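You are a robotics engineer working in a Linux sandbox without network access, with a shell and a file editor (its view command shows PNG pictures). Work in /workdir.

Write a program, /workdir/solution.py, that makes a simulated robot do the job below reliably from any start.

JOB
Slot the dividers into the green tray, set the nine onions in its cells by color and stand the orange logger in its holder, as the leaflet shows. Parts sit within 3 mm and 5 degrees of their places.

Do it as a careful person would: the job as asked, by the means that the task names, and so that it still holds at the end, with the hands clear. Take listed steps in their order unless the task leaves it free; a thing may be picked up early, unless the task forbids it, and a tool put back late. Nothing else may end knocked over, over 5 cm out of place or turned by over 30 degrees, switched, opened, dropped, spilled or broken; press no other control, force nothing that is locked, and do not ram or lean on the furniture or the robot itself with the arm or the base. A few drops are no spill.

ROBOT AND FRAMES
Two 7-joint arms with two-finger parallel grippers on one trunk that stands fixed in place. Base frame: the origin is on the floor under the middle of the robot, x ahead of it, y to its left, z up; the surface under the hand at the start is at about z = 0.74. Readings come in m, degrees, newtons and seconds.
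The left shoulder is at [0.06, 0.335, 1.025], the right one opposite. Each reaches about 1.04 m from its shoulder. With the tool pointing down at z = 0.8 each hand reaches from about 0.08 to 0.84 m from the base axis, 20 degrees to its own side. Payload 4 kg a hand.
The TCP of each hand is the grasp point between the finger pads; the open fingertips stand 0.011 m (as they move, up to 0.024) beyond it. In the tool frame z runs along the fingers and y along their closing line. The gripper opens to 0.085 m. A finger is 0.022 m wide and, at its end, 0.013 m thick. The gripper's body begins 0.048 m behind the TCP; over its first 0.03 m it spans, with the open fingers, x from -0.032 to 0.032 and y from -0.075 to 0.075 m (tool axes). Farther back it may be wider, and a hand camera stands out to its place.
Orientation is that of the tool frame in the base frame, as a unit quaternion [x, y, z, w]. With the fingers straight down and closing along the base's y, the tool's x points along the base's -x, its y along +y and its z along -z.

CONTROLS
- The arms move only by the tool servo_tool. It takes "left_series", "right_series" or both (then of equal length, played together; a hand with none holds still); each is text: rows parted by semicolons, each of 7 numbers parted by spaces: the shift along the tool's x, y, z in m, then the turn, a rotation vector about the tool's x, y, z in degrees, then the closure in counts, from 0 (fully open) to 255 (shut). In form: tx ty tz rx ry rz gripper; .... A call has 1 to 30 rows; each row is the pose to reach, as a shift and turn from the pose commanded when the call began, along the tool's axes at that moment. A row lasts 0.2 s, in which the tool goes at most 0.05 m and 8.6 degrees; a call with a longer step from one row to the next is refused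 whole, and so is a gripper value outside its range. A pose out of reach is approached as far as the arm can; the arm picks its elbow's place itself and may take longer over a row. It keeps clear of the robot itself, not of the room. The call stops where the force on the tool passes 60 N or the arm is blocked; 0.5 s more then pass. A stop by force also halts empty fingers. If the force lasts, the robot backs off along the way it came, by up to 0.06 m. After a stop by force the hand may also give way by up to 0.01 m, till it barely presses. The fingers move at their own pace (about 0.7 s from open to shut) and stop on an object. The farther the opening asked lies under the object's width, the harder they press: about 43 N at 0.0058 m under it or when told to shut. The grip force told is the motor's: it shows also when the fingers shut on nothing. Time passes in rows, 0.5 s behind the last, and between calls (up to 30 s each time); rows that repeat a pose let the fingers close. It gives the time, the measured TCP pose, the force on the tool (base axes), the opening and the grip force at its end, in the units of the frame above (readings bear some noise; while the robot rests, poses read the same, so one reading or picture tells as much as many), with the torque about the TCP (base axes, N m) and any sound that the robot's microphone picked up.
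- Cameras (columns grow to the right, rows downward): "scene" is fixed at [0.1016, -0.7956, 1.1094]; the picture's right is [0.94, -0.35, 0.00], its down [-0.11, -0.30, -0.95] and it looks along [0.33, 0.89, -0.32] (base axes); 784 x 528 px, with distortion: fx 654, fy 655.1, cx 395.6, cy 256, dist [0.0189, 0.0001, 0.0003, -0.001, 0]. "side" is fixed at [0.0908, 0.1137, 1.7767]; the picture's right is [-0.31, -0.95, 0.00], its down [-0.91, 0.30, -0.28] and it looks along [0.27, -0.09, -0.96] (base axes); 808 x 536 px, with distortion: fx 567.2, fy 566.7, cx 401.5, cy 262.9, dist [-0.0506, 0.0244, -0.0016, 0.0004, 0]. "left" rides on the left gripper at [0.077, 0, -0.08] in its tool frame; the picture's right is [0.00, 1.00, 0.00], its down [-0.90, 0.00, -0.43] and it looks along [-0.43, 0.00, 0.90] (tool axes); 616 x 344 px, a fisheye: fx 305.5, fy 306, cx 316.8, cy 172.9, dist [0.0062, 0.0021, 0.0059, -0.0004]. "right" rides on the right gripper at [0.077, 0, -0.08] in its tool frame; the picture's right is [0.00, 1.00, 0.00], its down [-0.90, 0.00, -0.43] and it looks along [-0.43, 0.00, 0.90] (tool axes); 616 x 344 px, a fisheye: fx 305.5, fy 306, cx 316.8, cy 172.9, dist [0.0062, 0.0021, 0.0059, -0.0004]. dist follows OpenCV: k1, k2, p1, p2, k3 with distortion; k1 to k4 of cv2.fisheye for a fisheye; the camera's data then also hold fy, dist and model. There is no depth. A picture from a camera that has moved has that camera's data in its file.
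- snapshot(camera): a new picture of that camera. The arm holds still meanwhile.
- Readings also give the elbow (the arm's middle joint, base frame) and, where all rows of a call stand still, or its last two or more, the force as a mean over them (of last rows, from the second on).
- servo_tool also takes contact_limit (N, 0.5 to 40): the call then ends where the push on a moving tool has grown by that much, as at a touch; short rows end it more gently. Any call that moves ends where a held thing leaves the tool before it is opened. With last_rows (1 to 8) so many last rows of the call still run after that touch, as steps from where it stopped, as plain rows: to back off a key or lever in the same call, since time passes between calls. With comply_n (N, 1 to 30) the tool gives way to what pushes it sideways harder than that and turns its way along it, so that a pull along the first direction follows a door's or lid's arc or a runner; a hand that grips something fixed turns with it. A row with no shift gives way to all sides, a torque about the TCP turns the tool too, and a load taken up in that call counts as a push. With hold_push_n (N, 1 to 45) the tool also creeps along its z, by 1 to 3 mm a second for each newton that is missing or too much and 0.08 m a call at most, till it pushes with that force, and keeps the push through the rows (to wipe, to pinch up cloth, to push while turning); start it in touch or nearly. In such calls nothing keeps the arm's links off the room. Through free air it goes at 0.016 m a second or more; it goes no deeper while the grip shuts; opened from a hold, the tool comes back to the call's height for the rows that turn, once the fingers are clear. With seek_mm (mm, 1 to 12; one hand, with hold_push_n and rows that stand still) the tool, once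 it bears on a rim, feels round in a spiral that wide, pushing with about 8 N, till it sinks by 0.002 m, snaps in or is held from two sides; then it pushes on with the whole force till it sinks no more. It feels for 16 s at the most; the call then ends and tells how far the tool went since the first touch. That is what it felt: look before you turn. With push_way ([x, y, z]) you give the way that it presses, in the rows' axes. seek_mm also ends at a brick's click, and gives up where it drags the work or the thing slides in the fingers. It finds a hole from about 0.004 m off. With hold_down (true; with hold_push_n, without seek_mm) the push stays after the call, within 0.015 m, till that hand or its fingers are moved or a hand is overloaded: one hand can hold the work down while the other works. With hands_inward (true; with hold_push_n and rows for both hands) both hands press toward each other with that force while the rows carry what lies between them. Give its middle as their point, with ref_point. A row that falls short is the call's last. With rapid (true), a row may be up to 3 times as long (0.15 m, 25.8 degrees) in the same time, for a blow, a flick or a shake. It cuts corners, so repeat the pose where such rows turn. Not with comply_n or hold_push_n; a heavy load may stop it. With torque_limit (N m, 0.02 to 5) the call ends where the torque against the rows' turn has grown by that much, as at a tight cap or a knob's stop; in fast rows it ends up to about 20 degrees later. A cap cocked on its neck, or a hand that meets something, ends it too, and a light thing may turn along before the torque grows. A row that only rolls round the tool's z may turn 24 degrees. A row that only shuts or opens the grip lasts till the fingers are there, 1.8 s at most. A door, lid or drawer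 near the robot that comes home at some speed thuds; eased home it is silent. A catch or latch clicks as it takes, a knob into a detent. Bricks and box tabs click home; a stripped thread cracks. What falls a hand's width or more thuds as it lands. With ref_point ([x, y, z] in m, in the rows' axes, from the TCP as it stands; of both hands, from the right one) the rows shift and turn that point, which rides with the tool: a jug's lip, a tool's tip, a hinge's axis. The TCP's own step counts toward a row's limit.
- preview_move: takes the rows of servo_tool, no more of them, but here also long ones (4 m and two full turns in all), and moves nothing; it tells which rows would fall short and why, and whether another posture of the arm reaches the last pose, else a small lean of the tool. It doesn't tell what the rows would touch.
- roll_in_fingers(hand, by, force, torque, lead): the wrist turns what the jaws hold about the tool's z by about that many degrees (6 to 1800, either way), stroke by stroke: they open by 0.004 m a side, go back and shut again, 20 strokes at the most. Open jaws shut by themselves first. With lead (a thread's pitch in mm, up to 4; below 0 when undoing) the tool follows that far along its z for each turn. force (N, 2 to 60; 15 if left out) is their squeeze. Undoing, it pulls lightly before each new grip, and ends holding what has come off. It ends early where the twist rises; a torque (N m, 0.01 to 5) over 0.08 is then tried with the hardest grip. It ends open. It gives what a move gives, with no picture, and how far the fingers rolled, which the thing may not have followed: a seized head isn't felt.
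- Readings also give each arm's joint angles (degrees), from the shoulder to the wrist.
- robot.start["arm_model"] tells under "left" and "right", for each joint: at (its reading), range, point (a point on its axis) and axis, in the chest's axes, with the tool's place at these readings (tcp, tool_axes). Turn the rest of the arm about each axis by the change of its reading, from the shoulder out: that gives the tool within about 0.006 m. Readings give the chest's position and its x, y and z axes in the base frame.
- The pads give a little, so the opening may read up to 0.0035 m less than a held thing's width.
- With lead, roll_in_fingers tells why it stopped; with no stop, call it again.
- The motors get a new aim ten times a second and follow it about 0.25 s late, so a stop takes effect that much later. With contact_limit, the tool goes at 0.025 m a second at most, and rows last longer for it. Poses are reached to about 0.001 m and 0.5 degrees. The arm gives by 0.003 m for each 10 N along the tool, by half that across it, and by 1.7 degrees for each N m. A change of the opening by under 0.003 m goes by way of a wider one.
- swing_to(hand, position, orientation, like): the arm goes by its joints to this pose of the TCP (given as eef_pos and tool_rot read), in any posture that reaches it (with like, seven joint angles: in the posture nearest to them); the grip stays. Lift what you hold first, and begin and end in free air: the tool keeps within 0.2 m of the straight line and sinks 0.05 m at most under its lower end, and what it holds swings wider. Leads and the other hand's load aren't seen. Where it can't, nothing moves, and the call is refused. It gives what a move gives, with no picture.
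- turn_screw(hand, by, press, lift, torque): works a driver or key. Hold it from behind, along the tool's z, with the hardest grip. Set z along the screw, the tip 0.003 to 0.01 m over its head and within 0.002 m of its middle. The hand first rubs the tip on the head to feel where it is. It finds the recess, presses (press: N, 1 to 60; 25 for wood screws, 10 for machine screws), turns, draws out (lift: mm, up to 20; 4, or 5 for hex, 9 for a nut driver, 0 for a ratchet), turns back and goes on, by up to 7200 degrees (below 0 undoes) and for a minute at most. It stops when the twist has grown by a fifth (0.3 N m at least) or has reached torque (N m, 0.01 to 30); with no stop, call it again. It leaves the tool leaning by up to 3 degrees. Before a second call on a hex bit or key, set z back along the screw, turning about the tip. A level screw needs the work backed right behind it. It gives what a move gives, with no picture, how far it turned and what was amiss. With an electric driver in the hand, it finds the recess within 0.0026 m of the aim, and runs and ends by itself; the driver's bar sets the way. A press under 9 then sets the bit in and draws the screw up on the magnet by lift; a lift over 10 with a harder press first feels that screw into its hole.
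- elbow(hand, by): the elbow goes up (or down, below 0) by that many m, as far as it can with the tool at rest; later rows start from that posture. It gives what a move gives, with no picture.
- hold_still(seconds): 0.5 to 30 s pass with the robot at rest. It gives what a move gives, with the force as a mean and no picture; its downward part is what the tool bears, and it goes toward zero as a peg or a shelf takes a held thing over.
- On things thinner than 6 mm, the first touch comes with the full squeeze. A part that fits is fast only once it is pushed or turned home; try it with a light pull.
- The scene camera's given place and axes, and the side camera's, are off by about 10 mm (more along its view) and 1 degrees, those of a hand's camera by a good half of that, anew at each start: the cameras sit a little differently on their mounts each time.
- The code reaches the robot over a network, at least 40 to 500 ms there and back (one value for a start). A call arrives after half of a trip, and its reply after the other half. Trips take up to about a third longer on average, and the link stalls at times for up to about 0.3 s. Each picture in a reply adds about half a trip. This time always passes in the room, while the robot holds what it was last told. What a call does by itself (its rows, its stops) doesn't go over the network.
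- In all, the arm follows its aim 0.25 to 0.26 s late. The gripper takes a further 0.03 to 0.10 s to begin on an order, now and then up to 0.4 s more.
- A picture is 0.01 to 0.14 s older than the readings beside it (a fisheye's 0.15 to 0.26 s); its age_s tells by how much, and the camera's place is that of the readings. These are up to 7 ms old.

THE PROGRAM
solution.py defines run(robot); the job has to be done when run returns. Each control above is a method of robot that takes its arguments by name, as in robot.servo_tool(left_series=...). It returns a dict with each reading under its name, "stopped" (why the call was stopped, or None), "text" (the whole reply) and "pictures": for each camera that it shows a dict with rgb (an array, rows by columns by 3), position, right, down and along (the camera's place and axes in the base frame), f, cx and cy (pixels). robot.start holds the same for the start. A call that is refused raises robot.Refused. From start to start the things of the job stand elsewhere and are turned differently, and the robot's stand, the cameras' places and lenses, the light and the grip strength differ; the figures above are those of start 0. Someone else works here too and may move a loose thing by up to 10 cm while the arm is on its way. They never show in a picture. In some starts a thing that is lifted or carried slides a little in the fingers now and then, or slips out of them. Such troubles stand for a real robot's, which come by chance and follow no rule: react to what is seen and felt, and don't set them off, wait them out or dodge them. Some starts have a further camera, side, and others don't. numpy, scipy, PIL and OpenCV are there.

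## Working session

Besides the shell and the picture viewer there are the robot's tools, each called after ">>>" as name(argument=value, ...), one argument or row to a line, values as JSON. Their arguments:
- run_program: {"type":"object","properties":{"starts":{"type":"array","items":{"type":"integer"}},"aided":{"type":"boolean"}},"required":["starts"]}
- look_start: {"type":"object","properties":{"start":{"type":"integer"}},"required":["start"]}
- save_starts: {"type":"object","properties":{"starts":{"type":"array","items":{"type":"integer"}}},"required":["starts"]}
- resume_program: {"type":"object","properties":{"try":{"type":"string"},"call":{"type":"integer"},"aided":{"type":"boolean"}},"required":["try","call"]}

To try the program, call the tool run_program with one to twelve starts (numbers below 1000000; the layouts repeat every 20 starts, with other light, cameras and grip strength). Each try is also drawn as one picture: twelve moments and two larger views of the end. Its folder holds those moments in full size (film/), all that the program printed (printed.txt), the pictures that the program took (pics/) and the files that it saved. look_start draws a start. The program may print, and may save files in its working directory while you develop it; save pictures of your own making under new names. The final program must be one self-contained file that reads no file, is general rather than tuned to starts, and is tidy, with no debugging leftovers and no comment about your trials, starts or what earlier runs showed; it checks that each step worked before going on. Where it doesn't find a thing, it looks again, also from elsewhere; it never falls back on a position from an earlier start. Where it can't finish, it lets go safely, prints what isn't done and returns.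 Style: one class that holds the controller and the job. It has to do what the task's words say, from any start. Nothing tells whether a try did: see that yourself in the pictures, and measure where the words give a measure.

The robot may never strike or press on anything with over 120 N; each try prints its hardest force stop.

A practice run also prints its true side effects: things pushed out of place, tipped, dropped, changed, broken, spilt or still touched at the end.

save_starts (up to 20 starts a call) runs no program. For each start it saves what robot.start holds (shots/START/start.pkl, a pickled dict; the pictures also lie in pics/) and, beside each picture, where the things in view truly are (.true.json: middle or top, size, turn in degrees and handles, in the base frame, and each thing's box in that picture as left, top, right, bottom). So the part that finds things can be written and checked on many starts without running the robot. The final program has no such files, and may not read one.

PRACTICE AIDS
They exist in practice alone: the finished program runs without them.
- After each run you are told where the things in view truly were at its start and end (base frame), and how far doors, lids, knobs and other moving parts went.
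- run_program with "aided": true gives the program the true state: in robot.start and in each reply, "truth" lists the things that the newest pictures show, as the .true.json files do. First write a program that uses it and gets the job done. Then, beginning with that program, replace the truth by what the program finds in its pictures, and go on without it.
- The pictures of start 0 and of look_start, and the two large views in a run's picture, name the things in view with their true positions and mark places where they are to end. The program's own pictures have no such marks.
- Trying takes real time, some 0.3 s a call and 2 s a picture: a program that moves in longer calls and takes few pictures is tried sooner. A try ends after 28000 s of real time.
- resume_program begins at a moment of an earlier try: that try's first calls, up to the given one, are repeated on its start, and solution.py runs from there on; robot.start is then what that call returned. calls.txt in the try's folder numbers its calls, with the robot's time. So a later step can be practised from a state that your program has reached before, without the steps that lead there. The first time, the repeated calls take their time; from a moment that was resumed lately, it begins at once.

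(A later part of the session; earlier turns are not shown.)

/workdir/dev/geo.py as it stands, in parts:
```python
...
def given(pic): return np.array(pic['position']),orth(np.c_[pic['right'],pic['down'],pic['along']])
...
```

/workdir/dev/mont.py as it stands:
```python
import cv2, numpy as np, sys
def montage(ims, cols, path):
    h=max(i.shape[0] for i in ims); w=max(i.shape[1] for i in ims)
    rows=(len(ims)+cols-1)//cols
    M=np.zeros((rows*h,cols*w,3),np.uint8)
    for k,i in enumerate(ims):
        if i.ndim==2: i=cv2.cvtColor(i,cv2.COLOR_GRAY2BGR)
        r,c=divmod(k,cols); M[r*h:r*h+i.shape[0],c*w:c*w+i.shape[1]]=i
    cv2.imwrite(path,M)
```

View /workdir/view/a.png

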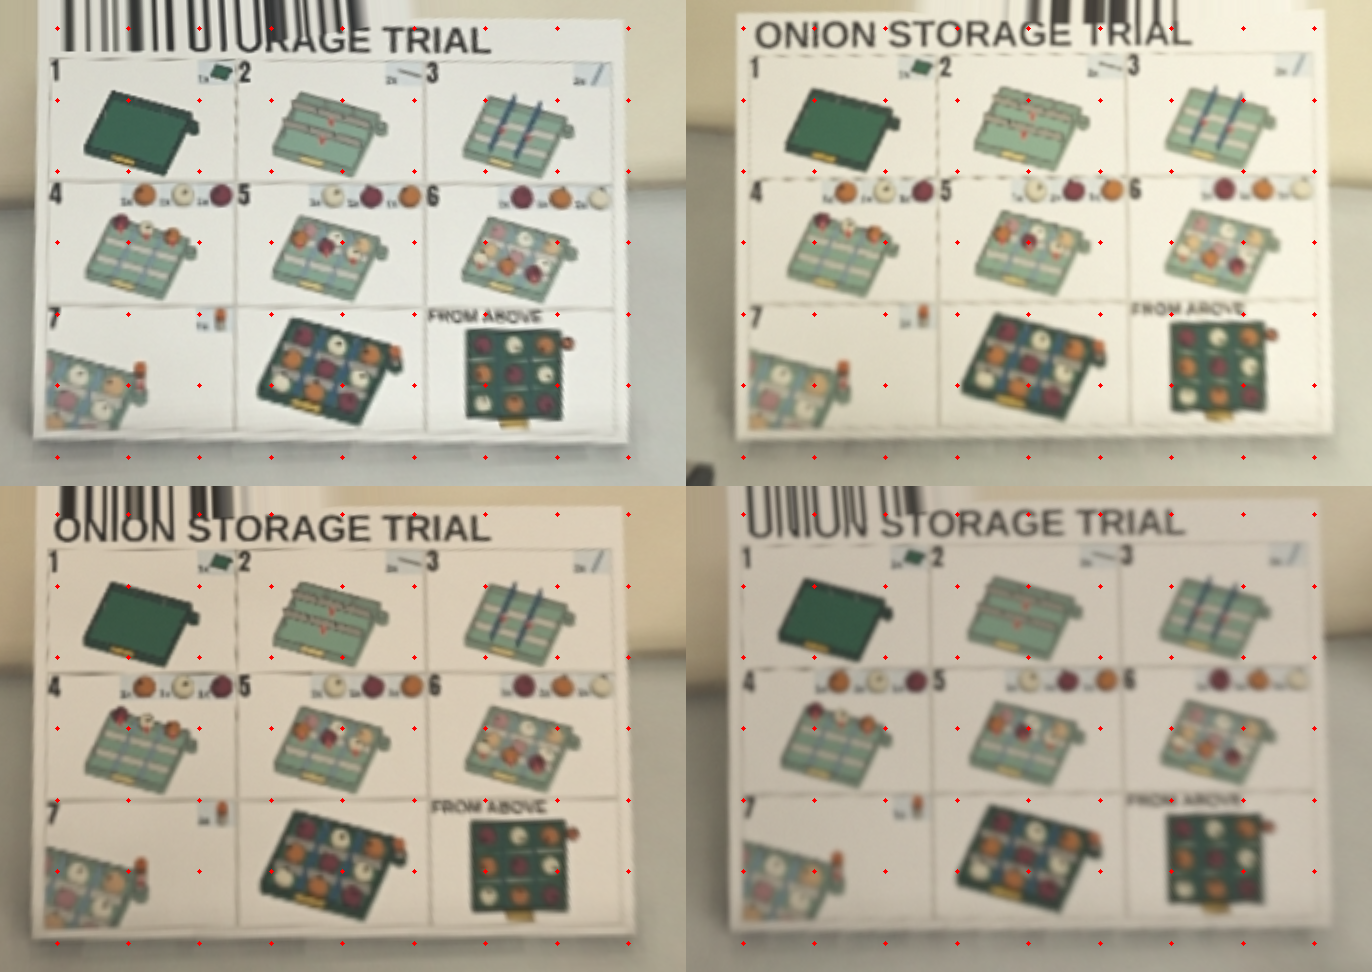

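```bash
mkdir -p /workdir/dev/src; cd /workdir/dev/src; cat > a_head.py <<'E'
"""Slots the dividers into the trial tray, sets the onions in its cells and stands the logger in its cup.

Lengths are in metres and angles in degrees. A place is (x, y, yaw) on the table; a tool pose is
(x, y, z, yaw, pitch), with the fingers straight down at pitch 0. In the tray's frame the label
is at -y and the cup at +x.
"""
import itertools
from types import SimpleNamespace

import cv2
import numpy as np
from scipy.ndimage import gaussian_filter1d
from scipy.optimize import least_squares
from scipy.spatial.transform import Rotation

HANDS = ('left', 'right')
SIDE = {'left': 1, 'right': -1}

TABLE, FLOOR, RIM = 0.740, 0.743, 0.777
TABLE_MIDDLE = np.array([0.50, 0.0])
TRAY_HALF = np.array([0.1217, 0.1127])
CELL_PITCH = np.array([0.080, 0.074])
CUP = np.array([0.138, 0.079])
CUP_RIM = 0.767
DIVIDER_LENGTH = {'white': 0.235, 'blue': 0.217}
DIVIDER_HEIGHT = 0.032
RACK_FLOOR = 0.750
RACK_SLOTS = (-0.054, -0.018, 0.018, 0.054)
ONION_RADIUS, ONION_WAIST = 0.0238, 0.0195
LOGGER_RADIUS, LOGGER_HEIGHT, CAP_HEIGHT = 0.012, 0.058, 0.020
LEAFLET_HALF_WIDTH, LEAFLET_DEPTH, LEAFLET_TOP, LEAFLET_LEAN = 0.21, 0.195, 1.01, np.radians(28)

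# The leaflet's steps: each divider's place in the tray, then the onions from the back row on.
SLOTS = (('white', (0.0, 0.037, 0.0)), ('white', (0.0, -0.037, 0.0)),
         ('blue', (0.040, 0.0, 90.0)), ('blue', (-0.040, 0.0, 90.0)))
CELLS = (('brown', (1, 1)), ('white', (0, 1)), ('red', (-1, 1)),
         ('white', (1, 0)), ('red', (0, 0)), ('brown', (-1, 0)),
         ('red', (1, -1)), ('brown', (0, -1)), ('white', (-1, -1)))

# Hue, its tolerance and the least saturation, in pictures balanced on the table's grey.
COLOURS = {'green': (165, 28, 0.20), 'print': (160, 45, 0.07), 'yellow': (78, 16, 0.40),
           'blue': (235, 25, 0.25), 'red': (-12, 20, 0.25), 'brown': (42, 18, 0.22),
           'orange': (30, 9, 0.62)}


def wrap(angle, period=360.0):
    return (angle + period / 2) % period - period / 2


def heading(yaw):
    return np.array([np.cos(np.radians(yaw)), np.sin(np.radians(yaw))])


def bearing(vector):
    return np.degrees(np.arctan2(vector[1], vector[0]))


def turned(points, yaw):
    cos, sin = heading(yaw)
    return np.asarray(points, float) @ np.array([[cos, sin], [-sin, cos]])


def placed(place, points):
    """Points given in the frame of a place, in the base frame."""
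    return turned(points, place[2]) + place[:2]


def relative(place, points):
    """Points given in the base frame, in the frame of a place."""
    return turned(np.asarray(points, float) - place[:2], -place[2])


def raised(points, height):
    points = np.asarray(points, float)
    return np.concatenate([points, np.broadcast_to(height, points.shape[:-1])[..., None]], -1)


def unit(vectors):
    return vectors / (np.linalg.norm(vectors, axis=-1, keepdims=True) + 1e-12)


def grid(xs, ys):
    return np.stack(np.meshgrid(xs, ys), -1)


def distance(a, b):
    return np.linalg.norm(np.asarray(a)[..., :2] - np.asarray(b)[..., :2], axis=-1)


def fingertip(gap):
    """How far the fingertips stand beyond the TCP at this opening."""
    return np.interp(gap, [0.022, 0.0485, 0.065, 0.085], [0.024, 0.0211, 0.0175, 0.011])

E
cat > b_vision.py <<'E'

def make_view(picture, tcp, tool, gap, mount):
    """A hand camera's picture, balanced on the table and with the fingers masked out."""
    frame = Rotation.from_matrix(np.c_[picture['right'], picture['down'], picture['along']]).as_matrix()
    view = SimpleNamespace(tcp=tcp, frame=frame, dist=np.array(picture['dist']),
                           focal=np.array([picture['f'], picture['fy']]),
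                           centre=np.array([picture['cx'], picture['cy']]))
    aim(view, mount)
    rgb = picture['rgb'].astype(np.float32)
    pixels = grid(np.arange(rgb.shape[1]), np.arange(rgb.shape[0]))
    view.usable = (np.linalg.norm((pixels - view.centre) / view.focal, axis=-1) < 1.08).astype(np.float32)
    view.usable[:2] = view.usable[-2:] = view.usable[:, :2] = view.usable[:, -2:] = 0
    for side in (-1, 1):
        finger = [(x * half, side * (gap / 2 + y), fingertip(gap) - back)
                  for half, thick, back in ((0.012, 0.011, -0.002), (0.013, 0.020, 0.025), (0.020, 0.036, 0.060))
                  for x in (-1, 1) for y in (-0.002 - back * 0.15 * (back > 0.04), thick)]
        hull = cv2.convexHull(project(view, tcp + np.array(finger) @ tool.T).astype(np.int32))
        cv2.fillConvexPoly(view.usable, hull, 0)
        cv2.polylines(view.usable, [hull], True, 0, 9)
    table = raised(grid(np.arange(0.22, 0.8, 0.008), np.arange(-0.7, 0.7, 0.008)), TABLE)
    spots = project(view, table)
    greys = sample(rgb, spots)[sample(view.usable, spots) > 0.99]
    greys = greys[(np.ptp(greys, axis=1) < 0.23 * greys.max(1)) & (greys.max(1) > 70)]
    view.rgb = rgb / (np.median(greys, 0) if len(greys) > 30 else np.percentile(rgb, 80, (0, 1))).astype(np.float32)
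    view.light = view.rgb.mean(-1)
    view.hue, view.saturation = tint(cv2.GaussianBlur(view.rgb, (0, 0), 0.8))
    return view


def aim(view, mount):
    """Sets the camera's pose from its mount: a shift from the TCP and a turn, in its own axes."""
    view.eye = view.tcp + view.frame @ mount[:3]
    view.axes = view.frame @ Rotation.from_rotvec(mount[3:]).as_matrix()


def project(view, points):
    local = (points - view.eye) @ view.axes
    off_axis = np.hypot(local[..., 0], local[..., 1]) + 1e-12
    angle = np.minimum(np.arctan2(off_axis, local[..., 2]), 1.5)
    bent = angle * np.polyval(np.r_[view.dist[::-1], 1], angle ** 2)
    return view.centre + view.focal * local[..., :2] * (bent / off_axis)[..., None]


def sample(image, pixels):
    """The image's values at these pixels, and zero outside it."""
    flat = pixels.reshape(-1, 1, 2).astype(np.float32)
    parts = [cv2.remap(image, flat[k:k + 30000], None, cv2.INTER_LINEAR) for k in range(0, len(flat), 30000)]
    return np.concatenate(parts).reshape(pixels.shape[:-1] + image.shape[2:])


def sees(view, points):
    return sample(view.usable, project(view, points)) > 0.99


def tint(rgb):
    level = rgb.mean(-1) + 0.02
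    a, b = (rgb[..., 0] - rgb[..., 1]) / level, (rgb[..., 1] - rgb[..., 2]) / level
    return np.degrees(np.arctan2(b, a)), np.hypot(a, b)


def coloured(view, colour):
    """1 where the picture has this colour, else 0."""
    if colour == 'white':
        return ((view.saturation < 0.18) & (view.light > 0.7)).astype(np.float32)
    hue, tolerance, least = COLOURS[colour]
    return ((abs(wrap(view.hue - hue)) < tolerance) & (view.saturation > least)).astype(np.float32)


def share(view, colour, points):
    """The share of the visible ones among these points that has the colour."""
    visible = sees(view, points)
    return (sample(coloured(view, colour), project(view, points)) * visible).sum(-1) / np.maximum(visible.sum(-1), 1)


def patch(x, y, half_x, half_y):
    xs, ys = (np.linspace(-half, half, 1 + int(half / 0.0019)) * (half > 0) for half in (half_x, half_y))
    return grid(x + xs, y + ys).reshape(-1, 2)


def border(half_x, half_y, half_width):
    return np.concatenate([patch(side * half_x, 0, half_width, half_y) for side in (-1, 1)]
                          + [patch(0, side * half_y, half_x, half_width) for side in (-1, 1)])


def match(views, pattern, yaws, middle=TABLE_MIDDLE, span=(0.5, 0.85), cell=0.004):
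    """The best place and score of a pattern, whose parts are (colour, height, points, weight).

    A point counts +1 where it has the colour, -1 where it has not and 0 where no view sees it.
    """
    spots = grid(*(np.arange(-half, half, cell) for half in span)) + middle
    layers = {}
    for colour, height, _, _ in pattern:
        if (colour, height) not in layers:
            votes, count = 0, 0
            for view in views:
                pixels = project(view, raised(spots, height))
                votes = votes + sample((2 * coloured(view, colour) - 1) * view.usable, pixels)
                count = count + sample(view.usable, pixels)
            layers[colour, height] = votes / np.maximum(count, 1)
    reach = int(max(np.linalg.norm(part[2], axis=1).max() for part in pattern) / cell) + 2
    best = (None, -np.inf)
    for yaw in yaws:
        kernels = {key: np.zeros((2 * reach + 1, 2 * reach + 1), np.float32) for key in layers}
        for colour, height, points, weight in pattern:
            columns, rows = np.round(turned(points, yaw) / cell).astype(int).T + reach
            np.add.at(kernels[colour, height], (rows, columns), weight / len(points))
        score = sum(cv2.filter2D(layers[key], -1, kernels[key], borderType=cv2.BORDER_CONSTANT) for key in layers)
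        if score.max() > best[1]:
            best = (np.r_[spots.reshape(-1, 2)[score.argmax()], yaw], float(score.max()))
    return best


def search_tray(views):
    pattern = [('green', 0.765, patch(0, 0, 0.10, 0.09), 0.15),
               ('green', 0.765, border(*(TRAY_HALF - 0.008), 0.006), 0.35),
               ('green', 0.765, border(*(TRAY_HALF + 0.02), 0.012), -0.35),
               ('yellow', RIM, patch(0, -0.124, 0.032, 0.008), 0.15)]
    place, score = match(views, pattern, np.arange(0, 360, 4))
    return place if score > 0.25 else None


def search_rack(views):
    pattern = [('brown', 0.754, patch(0, 0, 0.068, 0.066), 0.6), ('brown', 0.754, border(0.086, 0.084, 0.01), -0.4),
               ('blue', 0.772, np.concatenate([patch(0, y, 0.105, 0.003) for y in RACK_SLOTS]), 1.0),
               ('blue', 0.772, np.concatenate([patch(x, 0, 0.012, 0.06) for x in (-0.13, 0.13)]), -1.0)]
    place, score = match(views, pattern, np.arange(-90, 90, 3))
    return place if score > 0.35 else None


def search_leaflet(views):
    """The middle of the leaflet's foot, with y pointing behind it, found from its printed trays."""
    pattern = []
    for slope, columns in ((0.060, (-0.172, -0.007, 0.123)), (0.141, (-0.14, -0.007, 0.125)),
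                           (0.228, (-0.14, -0.007, 0.125))):
        back, height = slope * np.sin(LEAFLET_LEAN), TABLE + slope * np.cos(LEAFLET_LEAN)
        pattern += [('print', height, patch(x, back, 0.028, 0.012), 1 / 9) for x in columns]
        pattern += [('print', height, patch(x, back, 0.012, 0.012), -1 / 9) for x in (-0.075, 0.06, 0.19)]
    place, score = match(views, pattern, np.arange(-130, -49, 3), np.array([0.7, 0.0]), (0.4, 0.75))
    return place if score > 0.25 else None


def strongest_step(image, pixels, normals, window, signed=True):
    """Along each normal, the offset of the steepest fall (or change) of the image, and its size."""
    offsets = np.arange(-window - 3, window + 3.01, 0.25)
    profiles = sample(image, pixels[:, None] + offsets[:, None] * normals[:, None])
    slope = -4 * gaussian_filter1d(profiles, 3.5, axis=1, order=1)
    slope = slope if signed else np.linalg.norm(slope, axis=-1)
    rows, peak = np.arange(len(slope)), slope[:, 12:-12].argmax(1) + 12
    before, top, after = (slope[rows, peak + k] for k in (-1, 0, 1))
    return offsets[peak] + 0.25 * np.clip((before - after) / (2 * (before - 2 * top + after) - 1e-9), -1, 1), top


def tray_outline(view, tray):
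    """Points of the tray's silhouette, with the wall's direction and normal at each."""
    outward = np.repeat([(1, 0), (-1, 0), (0, 1), (0, -1)], 40, axis=0)
    along = abs(outward[:, ::-1])
    points = placed(tray, (outward + along * np.tile(np.linspace(-0.92, 0.92, 40), 4)[:, None]) * TRAY_HALF)
    outward, along = raised(turned(outward, tray[2]), 0), raised(turned(along, tray[2]), 0)
    facing = ((view.eye - raised(points, 0)) * outward).sum(1) > 0
    points = raised(points, np.where(facing, TABLE, RIM))
    grazing = unit(np.cross(along, view.eye - points))
    grazing *= np.sign((grazing * (outward + [0, 0, 0.01])).sum(1))[:, None]
    rounding = 0.001 * (grazing - outward - np.where(facing, -1, 1)[:, None] * [0, 0, 1])
    return points + rounding, along, outward, facing


def tray_edges(view, tray, window):
    """Where the green ends near the expected silhouette: which points, their pixels and normals."""
    points, along, outward, facing = tray_outline(view, tray)
    pixels = project(view, points)
    normals = unit(project(view, points + 0.001 * along) - pixels)[:, ::-1] * [1, -1]
    normals *= np.sign(((project(view, points + 0.001 * outward) - pixels) * normals).sum(1))[:, None]
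    green = view.rgb[..., 1] - view.rgb[..., 0]
    found = pixels + strongest_step(green, pixels, normals, window)[0][:, None] * normals
    inside, outside = found - 3 * normals, found + 3 * normals
    good = ((sample(green, inside) > 0.08) & (abs(sample(green, outside)) < 0.07)
            & (sample(view.light, outside) > 0.4)
            & (sample(view.usable, inside) > 0.99) & (sample(view.usable, outside) > 0.99))
    return np.flatnonzero(good), found[good], normals[good], np.where(facing, 0.3, 1.0)[good]


def fit_tray(views, tray, mount=None):
    """Fits the tray's place to its silhouette, and with it the camera's mount if one is given.

    Returns the place and the mount, or None where too little of the silhouette agrees.
    """
    def misfits(values):
        if mount is not None:
            for view in views:
                aim(view, mount + values[3:] * [1e-3, 1e-3, 1e-3, 2e-3, 2e-3, 2e-3])
        place = tray + values[:3] * [1e-3, 1e-3, 0.3]
        return [((project(view, tray_outline(view, place)[0][index]) - found) * normals).sum(1) * weight
                for view, (index, found, normals, weight) in zip(views, edges)]

    values = np.zeros(3 if mount is None else 9)
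    for window in (22, 12, 5, 3):
        edges = [tray_edges(view, tray + values[:3] * [1e-3, 1e-3, 0.3], window) for view in views]
        values = least_squares(lambda v: np.concatenate(misfits(v) + [0.02 * v[:3], 0.1 * v[3:]]), values,
                               loss='soft_l1', f_scale=0.3).x
    agreeing = [index[abs(misfit) < 0.9] for (index, *_), misfit in zip(edges, misfits(values))]
    for index, edge in zip(agreeing, edges):
        walls = np.bincount(index // 40, minlength=4)
        if min(walls[:2].sum(), walls[2:].sum()) < 10 or len(index) < 0.7 * len(edge[0]):
            return None
    place = tray + values[:3] * [1e-3, 1e-3, 0.3]
    return place, None if mount is None else mount + values[3:] * [1e-3, 1e-3, 1e-3, 2e-3, 2e-3, 2e-3]


def measure_divider(view, guess, colour, top):
    """The place of an upright divider whose top edge is seen from above near the guess, or None."""
    signal = view.light if colour == 'white' else view.rgb[..., 2] - view.rgb[..., 0]
    half = DIVIDER_LENGTH[colour] / 2

    def ridge(points):
        across = turned([0, 1], guess[2])
        strips = [np.mean([sample(signal, project(view, raised(points + (offset + k) * across, top)))
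                           for k in (-0.0008, 0, 0.0008)], 0) for offset in (0, -0.0045, 0.0045)]
        return strips[0] - np.maximum(strips[1], strips[2]), strips[0] - (strips[1] + strips[2]) / 2

    along = np.linspace(-0.75, 0.75, 40) * half
    lines = grid(np.arange(-0.012, 0.0121, 0.0004), np.arange(-0.12, 0.121, 0.004)).reshape(-1, 2)
    points = np.stack(np.broadcast_arrays(along, lines[:, :1] + lines[:, 1:] * along), -1)
    strength = np.tanh(ridge(placed(guess, points))[0] / 0.25).mean(1)
    offset, slope = lines[strength.argmax()]
    line = np.r_[placed(guess, [0, offset]), guess[2] + np.degrees(np.arctan(slope))]
    if strength.max() < 0.25 or share(view, colour, raised(placed(line, raised(along[:, None], 0)), top)) < 0.7:
        return None
    step = 0.0002
    along = np.arange(-half - 0.05, half + 0.05, step)
    points = placed(line, raised(along[:, None], 0))
    profile = ridge(points)[1]
    present = np.clip(profile / np.percentile(profile[abs(along) < half], 30), -0.2, 1)
    count = round(2 * half / step)
    start = np.convolve(present - 0.5, np.ones(count), 'valid').argmax()
    rise = gaussian_filter1d(profile, 4, order=1)
    ends = []
    for index, sign in ((start, 1), (start + count, -1)):
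        near = np.arange(max(index - 20, 0), min(index + 21, len(along)))
        ends.append(near[(sign * rise[near]).argmax()])
    if not sees(view, raised(points[ends], top)).all() or abs(np.ptp(along[ends]) - 2 * half) > 0.004:
        return None
    weights = np.linalg.norm(raised(points[ends], top) - view.eye, axis=1) ** -4.0
    return np.r_[placed(line, [np.average(along[ends] + [half, -half], weights=weights), 0]), line[2]]


def ball_rim(view, centres, radius, count):
    """Pixels on the silhouettes of balls, with their outward normals."""
    sight = unit(centres - view.eye)
    first = unit(np.cross(sight, view.axes[:, 1]))
    angles = np.arange(count)[:, None] * 2 * np.pi / count
    spokes = np.cos(angles) * first[..., None, :] + np.sin(angles) * np.cross(sight, first)[..., None, :]
    sine = (radius / np.linalg.norm(centres - view.eye, axis=-1))[..., None, None]
    rim = centres[..., None, :] + radius * (np.sqrt(1 - sine ** 2) * spokes - sine * sight[..., None, :])
    pixels = project(view, rim)
    return pixels, unit(pixels - pixels.mean(-2, keepdims=True))


def roundness(view, centres, blur):
    """For each centre, how well an onion's silhouette there lies on the picture's edges (0 to 1)."""
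    smooth = cv2.GaussianBlur(view.rgb, (0, 0), blur)
    dx, dy = (cv2.Sobel(smooth, -1, *order) * blur / 8 for order in ((1, 0), (0, 1)))
    tensor = np.dstack([(dx * dx - dy * dy).sum(-1), 2 * (dx * dy).sum(-1)])
    tensor /= (dx * dx + dy * dy).sum(-1)[..., None] + 0.018 ** 2
    pixels, normals = ball_rim(view, centres, ONION_RADIUS, 24)
    doubled = np.stack([normals[..., 0] ** 2 - normals[..., 1] ** 2, 2 * normals[..., 0] * normals[..., 1]], -1)
    usable = sample(view.usable, pixels)
    return ((sample(tensor, pixels) * doubled).sum(-1) * usable).sum(-1) / np.maximum(usable.sum(-1), 21)


def fit_onion(view, guess, height):
    """The onion near the guess whose waist is at this height: its place, radius and colour, or None."""
    def rim(values):
        return ball_rim(view, np.r_[values[:2], height], values[2], 48)

    values = np.r_[guess, ONION_RADIUS]
    scale = view.focal[0] / np.linalg.norm(np.r_[guess, height] - view.eye)
    for window in (0.005, 0.003, 0.002):
        pixels, normals = rim(values)
        offsets, size = strongest_step(view.rgb, pixels, normals, max(2, round(window * scale)), signed=False)
        found = pixels + offsets[:, None] * normals
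        good = (sample(view.usable, found) > 0.99) & (size > 0.015)
        if good.sum() < 26:
            return None
        fit = least_squares(lambda v: np.r_[((rim(v)[0] - found) * normals).sum(1)[good] / scale,
                                            2 * (v[2] - ONION_RADIUS)],
                            values, loss='cauchy', f_scale=0.0005, x_scale=0.001)
        values = fit.x
    if (abs(fit.fun) < 0.0012).sum() < 26 or abs(values[2] - ONION_RADIUS) > 0.003:
        return None
    centre = np.r_[values[:2], height]
    skin = np.concatenate([ball_rim(view, centre, part * values[2], 24)[0] for part in (0.4, 0.6, 0.8)])
    skin = skin[sample(view.usable, skin) > 0.99]
    for colour in ('red', 'brown', 'white'):
        if sample(coloured(view, colour), skin).mean() > 0.7:
            return SimpleNamespace(spot=values[:2], radius=values[2], colour=colour)
    return None


def find_onions(view):
    """The onions that lie on the table or in the tray within the view's steep part."""
    height = TABLE + ONION_WAIST
    span = 1.25 * (view.eye[2] - height)
    axis = np.arange(-span, span, 0.003)
    centres = raised(grid(axis, axis) + view.eye[:2], height)
    wanted = sees(view, centres) & (distance(centres, view.eye) < span)
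    score = np.zeros(wanted.shape, np.float32)
    score[wanted] = roundness(view, centres[wanted], 1.3)
    peaks = (score == cv2.dilate(score, np.ones((15, 15)))) & (score > 0.42)
    onions = []
    for centre, value in zip(centres[peaks], score[peaks]):
        onion = fit_onion(view, centre[:2], height)
        if onion:
            onion.score = value
            onions.append(onion)
    return onions

E
cd ..; cat > mk.sh <<'E'
cd /workdir/dev; cat src/[a-e]_*.py > job.py
E
sh mk.sh
cat > t1.py <<'E'
from job import *
import pickle,json,time
from mont import montage
np.set_printoptions(precision=4,suppress=True,linewidth=200)
def mkview(h,pic,st,mount=None):
    tcp=np.array(st[h+'_eef_pos']); R=Rotation.from_quat(st[h+'_tool_rot']).as_matrix()
    if mount is None: mount=np.r_[(np.array(pic['position'])-tcp)@np.c_[pic['right'],pic['down'],pic['along']],0,0,0]
    v=make_view(pic,tcp,R,st[h+'_finger_gap'],mount); v.mount=mount; v.raw=pic['rgb']; return v
def truth(n):
    T=[]
    for c in ['scene','left','right','side']:
        try: ts=json.load(open(f'../shots/{n%20}/pics/000_{c}.true.json'))['things']
        except: continue
        for t in ts:
            if not any(u['name']==t['name'] and u['centre']==t['centre'] for u in T): T.append(t)
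    return T
if __name__=='__main__':
  for n in range(10):
    s=pickle.load(open(f'../runs/005_start{20+n}/log.pkl','rb')); T=s[0][4] or []
    for l in s:
        for t in l[4]:
            if not any(u['name']==t['name'] and u['centre']==t['centre'] for u in T): T.append(t)
    V=[mkview(l[1],l[2],l[3]) for l in s if l[0]=='survey']+[mkview(l[1],l[2],l[3]) for l in s if l[0]=='leaflet']
    t0=time.time(); tr=search_tray(V); t1=time.time(); rk=search_rack(V); lf=search_leaflet(V); t2=time.time()
    t=[t for t in T if t['name']=='trial tray'][0]; tt=np.r_[placed(np.r_[t['centre'][:2],t['yaw']],[-.016,.0115]),t['yaw']]
    d=[t for t in T if 'divider' in t['name']]; rt=np.r_[np.mean([x['centre'][:2] for x in d],0),d[0]['yaw']]
    t=[t for t in T if t['name']=='leaflet' and abs(t['centre'][1])<.4][0]; lt=np.r_[placed(np.r_[t['centre'][:2],t['yaw']],[0,-.096]),t['yaw']]
    e=lambda a,b: None if a is None else np.round(np.r_[(a-b)[:2]*1000,wrap(a[2]-b[2])],1)
    print(n,e(tr,tt),e(rk,rt),e(lf,lt),round(t1-t0,1),round(t2-t1,1))
    for h in HANDS:
        C=[l for l in s if l[0]=='cal' and l[1]==h]; m=mkview(h,C[0][2],C[0][3]).mount
        C=[mkview(h,l[2],l[3],m) for l in C]; r=fit_tray(C,tr,m)
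        print('   ',h,r and (e(r[0],tt),np.round((r[1]-m)*1000,1)),r and [ (lambda q: q and e(q[0],r[0]).tolist())(fit_tray([c],tr)) for c in C])
E
python3 t1.py
```

```text
Traceback (most recent call last):
  File "/workdir/dev/t1.py", line 27, in <module>
    t=[t for t in T if t['name']=='leaflet' and abs(t['centre'][1])<.4][0]; lt=np.r_[placed(np.r_[t['centre'][:2],t['yaw']],[0,-.096]),t['yaw']]
      ~~~~~~~~~~~~~~~~~~~~~~~~~~~~~~~~~~~~~~~~~~~~~~~~~~~~~~~~~~~~~~~~~^^^
IndexError: list index out of range
```

```bash
cd /workdir/dev; sed -i "s/T=s\[0\]\[4\] or \[\]/T=truth(n)/; s/t=\[t for t in T if t\['name'\]=='leaflet' and abs(t\['centre'\]\[1\])<.4\]\[0\];/t=([t for t in T if t['name']=='leaflet' and abs(t['centre'][1])<.4]+[dict(centre=[.75,0],yaw=-90)])[0];/; s/^    for l in s:/    for l in []:/" t1.py; python3 t1.py
```

```text
0 [6.1 6.6 0. ] [-126.5 -451.7  -74. ] [-12.1  15.   -4. ] 2.9 3.7
    left (array([ 0. , -0.4, -0.3]), array([  9.9,   0.7,  -2.7, -13. ,   1.7,   3.9])) [[0.1, 0.1, 0.0], [-0.0, -0.2, 0.0], [-0.1, 0.1, 0.0], [0.1, 0.0, -0.0], [-0.1, 0.0, -0.0]]
    right (array([ 0.6, -0.3,  0.6]), array([ 2.6, -0.3,  5.8, -2.7,  6.8, -5.9])) [[-0.0, 0.2, -0.1], [-0.2, -0.2, -0.0], [0.1, -0.2, -0.0], [0.2, 0.0, 0.1]]
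1 [ 2.5 -8.  -2. ] [-141.5 -453.5 -108. ] [-13.1  -5.   -1. ] 3.2 3.6
    left (array([-0.5, -0.3, -0.6]), array([-6.8,  5.3,  4. ,  2.3,  4.4,  3.3])) [[0.0, -0.0, 0.0], [-0.1, -0.0, 0.0], [-0.0, 0.1, 0.0], [0.2, 0.0, -0.0], [-0.1, -0.1, -0.0]]
    right (array([-0.7,  0.2, -0.5]), array([ 0.7,  2.8, -1.5,  4. , -0.5,  0.9])) [[-0.1, -0.0, -0.0], [0.0, 0.3, 0.0], [0.1, -0.5, 0.0], [-0.1, 0.0, 0.0]]
2 [6.4 3.1 2. ] [-180.  -425.7 -126. ] [ 50. 110.   5.] 2.5 3.4
    left (array([-0.1, -0.9,  0.1]), array([ 0.8,  4.3, -0.1, -7.3,  3.9, 10. ])) [[0.1, -0.0, 0.0], [-0.1, -0.2, -0.0], [-0.2, 0.2, -0.0], [0.2, 0.1, -0.0], [-0.0, -0.1, 0.0]]
    right (array([ 0.3, -0.7,  0.5]), array([ -0.1,   0. ,  -2.8, -11.4,  -3. ,  -4.2])) [[-0.0, 0.1, -0.1], [-0.1, -0.0, 0.0], [-0.0, -0.1, -0.0], [0.1, 0.0, 0.0]]
3 [-2.6 -3.2  2. ] [-110.7 -491.7  -61. ] [-10.7   0.7  -2. ] 2.8 2.9
    left (array([-0.9, -0.3, -0.1]), array([ -0.4,   2.4,   0.7, -15.1,  -2.2,   1.3])) [[0.0, 0.1, 0.0], [-0.0, -0.3, -0.0], [-0.1, 0.1, 0.0], [0.1, 0.0, -0.0], [-0.1, -0.1, -0.0]]
    right (array([-1.3, -0.4,  0.3]), array([-0.8, -3.4, 12.6,  3.6, 11.2, -1.5])) [[-0.1, 0.2, -0.1], [-0.2, -0.1, 0.0], [0.1, -0.5, 0.0], [0.2, 0.1, 0.0]]
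4 [-0.7  4.1 -2. ] [-123.5 -455.5 -114. ] [ 2.9 -9.4  4. ] 2.3 2.9
    left (array([-0.2,  1.1,  0. ]), array([2.3, 3.7, 1. , 2.7, 6.2, 6.4])) [[0.3, 0.1, 0.1], [-0.0, -0.4, -0.0], [-0.4, 0.0, -0.0], [-0.2, 0.1, -0.0], [0.3, 0.2, -0.0]]
    right (array([-0.2,  1.2, -0. ]), array([ 0.3, -1.5, -2.4,  5. , -1.1, -0.1])) [[-0.0, 0.1, -0.1], [0.1, 0.1, 0.1], [-0.1, -0.2, -0.0], [0.1, 0.0, 0.0]]
5 [ 2.4 -2.6 -1. ] [ -99.5 -520.5  -75. ] [-26. 278. -13.] 2.5 3.2
    left (array([-0.9, -0.3,  0.3]), array([-5.2,  2. , -1.5, -8.9, 11.1,  1.2])) [[-0.1, 0.1, 0.0], [0.2, -0.2, 0.0], [-0.1, 0.1, 0.0], [0.0, 0.1, -0.1], [-0.0, -0.1, 0.0]]
    right (array([-0.7, -0.2,  0.3]), array([ 1. , -0.6,  8.2,  3.4,  5.2,  6.4])) [[0.0, -0.0, -0.0], [0.1, -0.1, -0.2], [-0.2, 0.1, 0.1], [0.0, -0.0, 0.1]]
6 [ 4.4 -2.6 -1. ] [-165.5 -531.2  -98. ] [  6. 230.   2.] 2.4 2.2
    left (array([-1.3, -1.2, -0.5]), array([ 2.2,  6.1, -2.3,  0.9,  6. , 17.4])) [[-0.0, 0.1, 0.0], [-0.1, 0.0, -0.0], [0.0, -0.0, 0.0], [0.6, -0.1, 0.0], [-0.4, -0.0, -0.0]]
    right None None
7 [-0.6  3.4 -1. ] [-245.7 -466.   -95. ] [70. 14. -7.] 2.5 3.7
    left (array([-1.7, -0.1,  0.4]), array([ 2.5, -2.6, -5. , -4.2,  7.1,  4.6])) [[-0.1, 0.1, -0.0], [0.1, -0.2, -0.0], [-0.3, 0.0, -0.0], [0.4, 0.2, -0.0], [-0.0, -0.1, -0.0]]
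    right (array([-1.5,  0.1,  0.4]), array([ 3.4, -5. , -6.9, -8.3,  0.6,  2.5])) [[-0.0, 0.2, -0.1], [-0.1, 0.0, 0.0], [-0.0, -0.4, -0.0], [0.1, 0.0, 0.0]]
8 [ 1.5 -3.   2. ] [-106.  -446.5  -70. ] [-11.5   4.   -1. ] 2.9 3.3
    left (array([-1.6, -0.8, -0.7]), array([ 1.3, -0.5,  0.5,  1. , -3.3, 18.8])) [[0.2, -0.0, -0.1], [-0.3, -0.2, 0.2], [-0.1, 0.3, 0.0], [0.5, 0.1, -0.0], [-0.1, -0.2, -0.1]]
    right (array([-1.2, -0.2, -0.3]), array([ 0.9, -8.5, -8.3,  0.1, -3.4, 11.6])) [[-0.1, 0.1, -0.1], [-0.1, 0.2, 0.1], [0.1, -0.6, -0.0], [0.1, 0.1, 0.1]]
9 [ 6.4 -3.1 -1. ] [-164.5 -444.  -107. ] [-16.    0.3   0. ] 1.9 2.7
    left (array([-0.6,  0.2, -0.5]), array([-0.5,  4.5, -3.4, -7.7, -6.6, 17.9])) [[0.1, -0.0, 0.0], [0.0, -0.1, -0.0], [-0.5, 0.1, -0.0], [0.1, -0.2, 0.0], [0.1, 0.3, -0.1]]
    right (array([-0.2,  0.7, -0.8]), array([  4.2,  -1.8,  -4.7, -12.8,   9.1,   7.4])) [[-0.0, 0.1, -0.1], [0.0, 0.2, 0.1], [-0.1, -0.4, 0.0], [0.1, 0.0, 0.0]]
```

```bash
cd /workdir/dev; cat > t2.py <<'E'
from t1 import *
ims=[]
for n in [0,3,7]:
    s=pickle.load(open(f'../runs/005_start{20+n}/log.pkl','rb'))
    for l in [l for l in s if l[0]=='survey'][1:]+[l for l in s if l[0]=='rack']:
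        v=mkview(l[1],l[2],l[3]); im=np.clip(v.rgb*150,0,255).astype(np.uint8)[...,::-1].copy()
        for c,k in dict(brown=(0,128,255),blue=(255,0,0),orange=(255,0,255),red=(0,0,255),green=(0,255,0),yellow=(0,255,255)).items(): im[coloured(v,c)>0]=k
        im[v.usable==0]=im[v.usable==0]//2+[0,0,60]; ims.append(im)
montage(ims,3,'../view/a.png')
E
python3 t2.py
```

```text
(no output)
```

View /workdir/view/a.png

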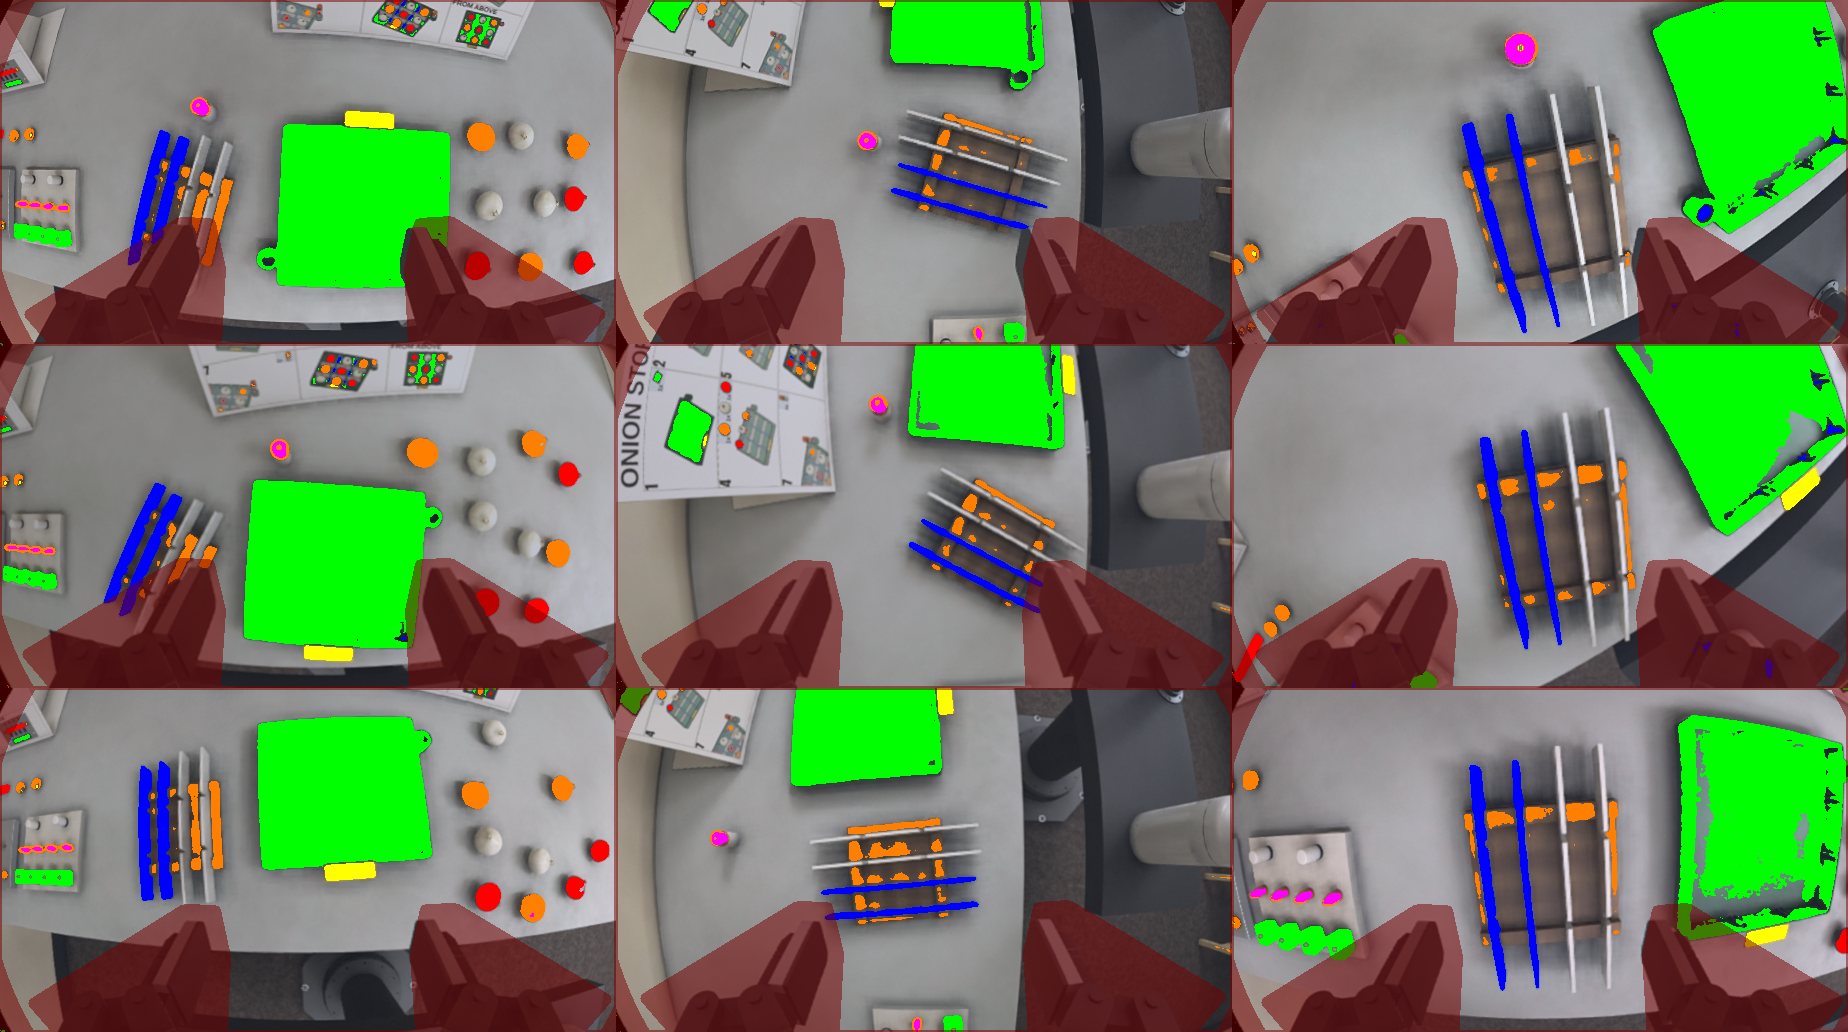

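```bash
cd /workdir/dev; cat > t3.py <<'E'
from t1 import *
for n in range(10):
    s=pickle.load(open(f'../runs/005_start{20+n}/log.pkl','rb')); T=truth(n)
    d=[t for t in T if 'divider' in t['name']]; rt=np.r_[np.mean([x['centre'][:2] for x in d],0),d[0]['yaw']]
    l=[l for l in s if l[0]=='rack'][0]; v=mkview(l[1],l[2],l[3])
    P=raised(placed(rt,np.concatenate([patch(0,y,.05,.004) for y in (-.036,0,.036)])),.75); uv=project(v,P)
    f=lambda a:np.percentile(a,[10,50,90]).round(2)
    o=[f(sample(x,uv)) for x in (v.hue,v.saturation,v.light)]
    l=[l for l in s if l[0]=='logger'][0]; v=mkview(l[1],l[2],l[3]); c=[t for t in T if 'logger' in t['name']][0]['centre']
    uv=project(v,raised(patch(c[0],c[1],.005,.005),.798))
    print(n,*o,'|',*[f(sample(x,uv)) for x in (v.hue,v.saturation,v.light)])
E
python3 t3.py
```

```text
0 [-21.4   17.34  29.98] [0.08 0.11 0.14] [0.42 0.53 0.65] | [-5.47 28.32 42.96] [0.1  0.49 0.69] [0.88 0.95 0.98]
1 [23.16 30.4  36.26] [0.14 0.16 0.19] [0.52 0.61 0.68] | [-11.24  33.09  35.39] [0.07 0.65 0.76] [0.86 0.9  1.09]
2 [-125.17   -9.45   36.14] [0.02 0.16 0.48] [0.45 0.57 1.09] | [0. 0. 0.] [0. 0. 0.] [0. 0. 0.]
3 [ 9.86 21.09 29.37] [0.15 0.18 0.2 ] [0.44 0.54 0.64] | [29.66 31.76 43.52] [0.5  0.69 0.77] [0.8  0.83 0.88]
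4 [-118.39   20.41   31.14] [0.11 0.15 0.36] [0.54 0.63 0.86] | [26.64 27.61 39.07] [0.45 0.74 0.77] [0.83 0.87 0.91]
5 [24.64 31.62 38.11] [0.16 0.21 0.23] [0.48 0.62 0.71] | [-2.57 30.96 41.43] [0.18 0.54 0.77] [0.74 0.79 0.86]
6 [18.73 27.1  38.12] [0.12 0.16 0.2 ] [0.46 0.53 0.59] | [28.19 29.9  44.18] [0.51 0.78 0.83] [0.77 0.81 0.83]
7 [-7.95  5.77 18.34] [0.12 0.15 0.17] [0.44 0.52 0.58] | [28.52 29.01 46.71] [0.57 0.78 0.83] [0.75 0.8  0.87]
8 [16.19 26.83 35.48] [0.13 0.16 0.19] [0.45 0.53 0.61] | [28.17 28.61 40.94] [0.69 0.79 0.8 ] [0.74 0.78 0.81]
9 [18.24 26.81 34.79] [0.14 0.17 0.21] [0.55 0.65 0.72] | [29.82 32.63 35.43] [0.59 0.71 0.77] [0.8  0.83 0.86]
```

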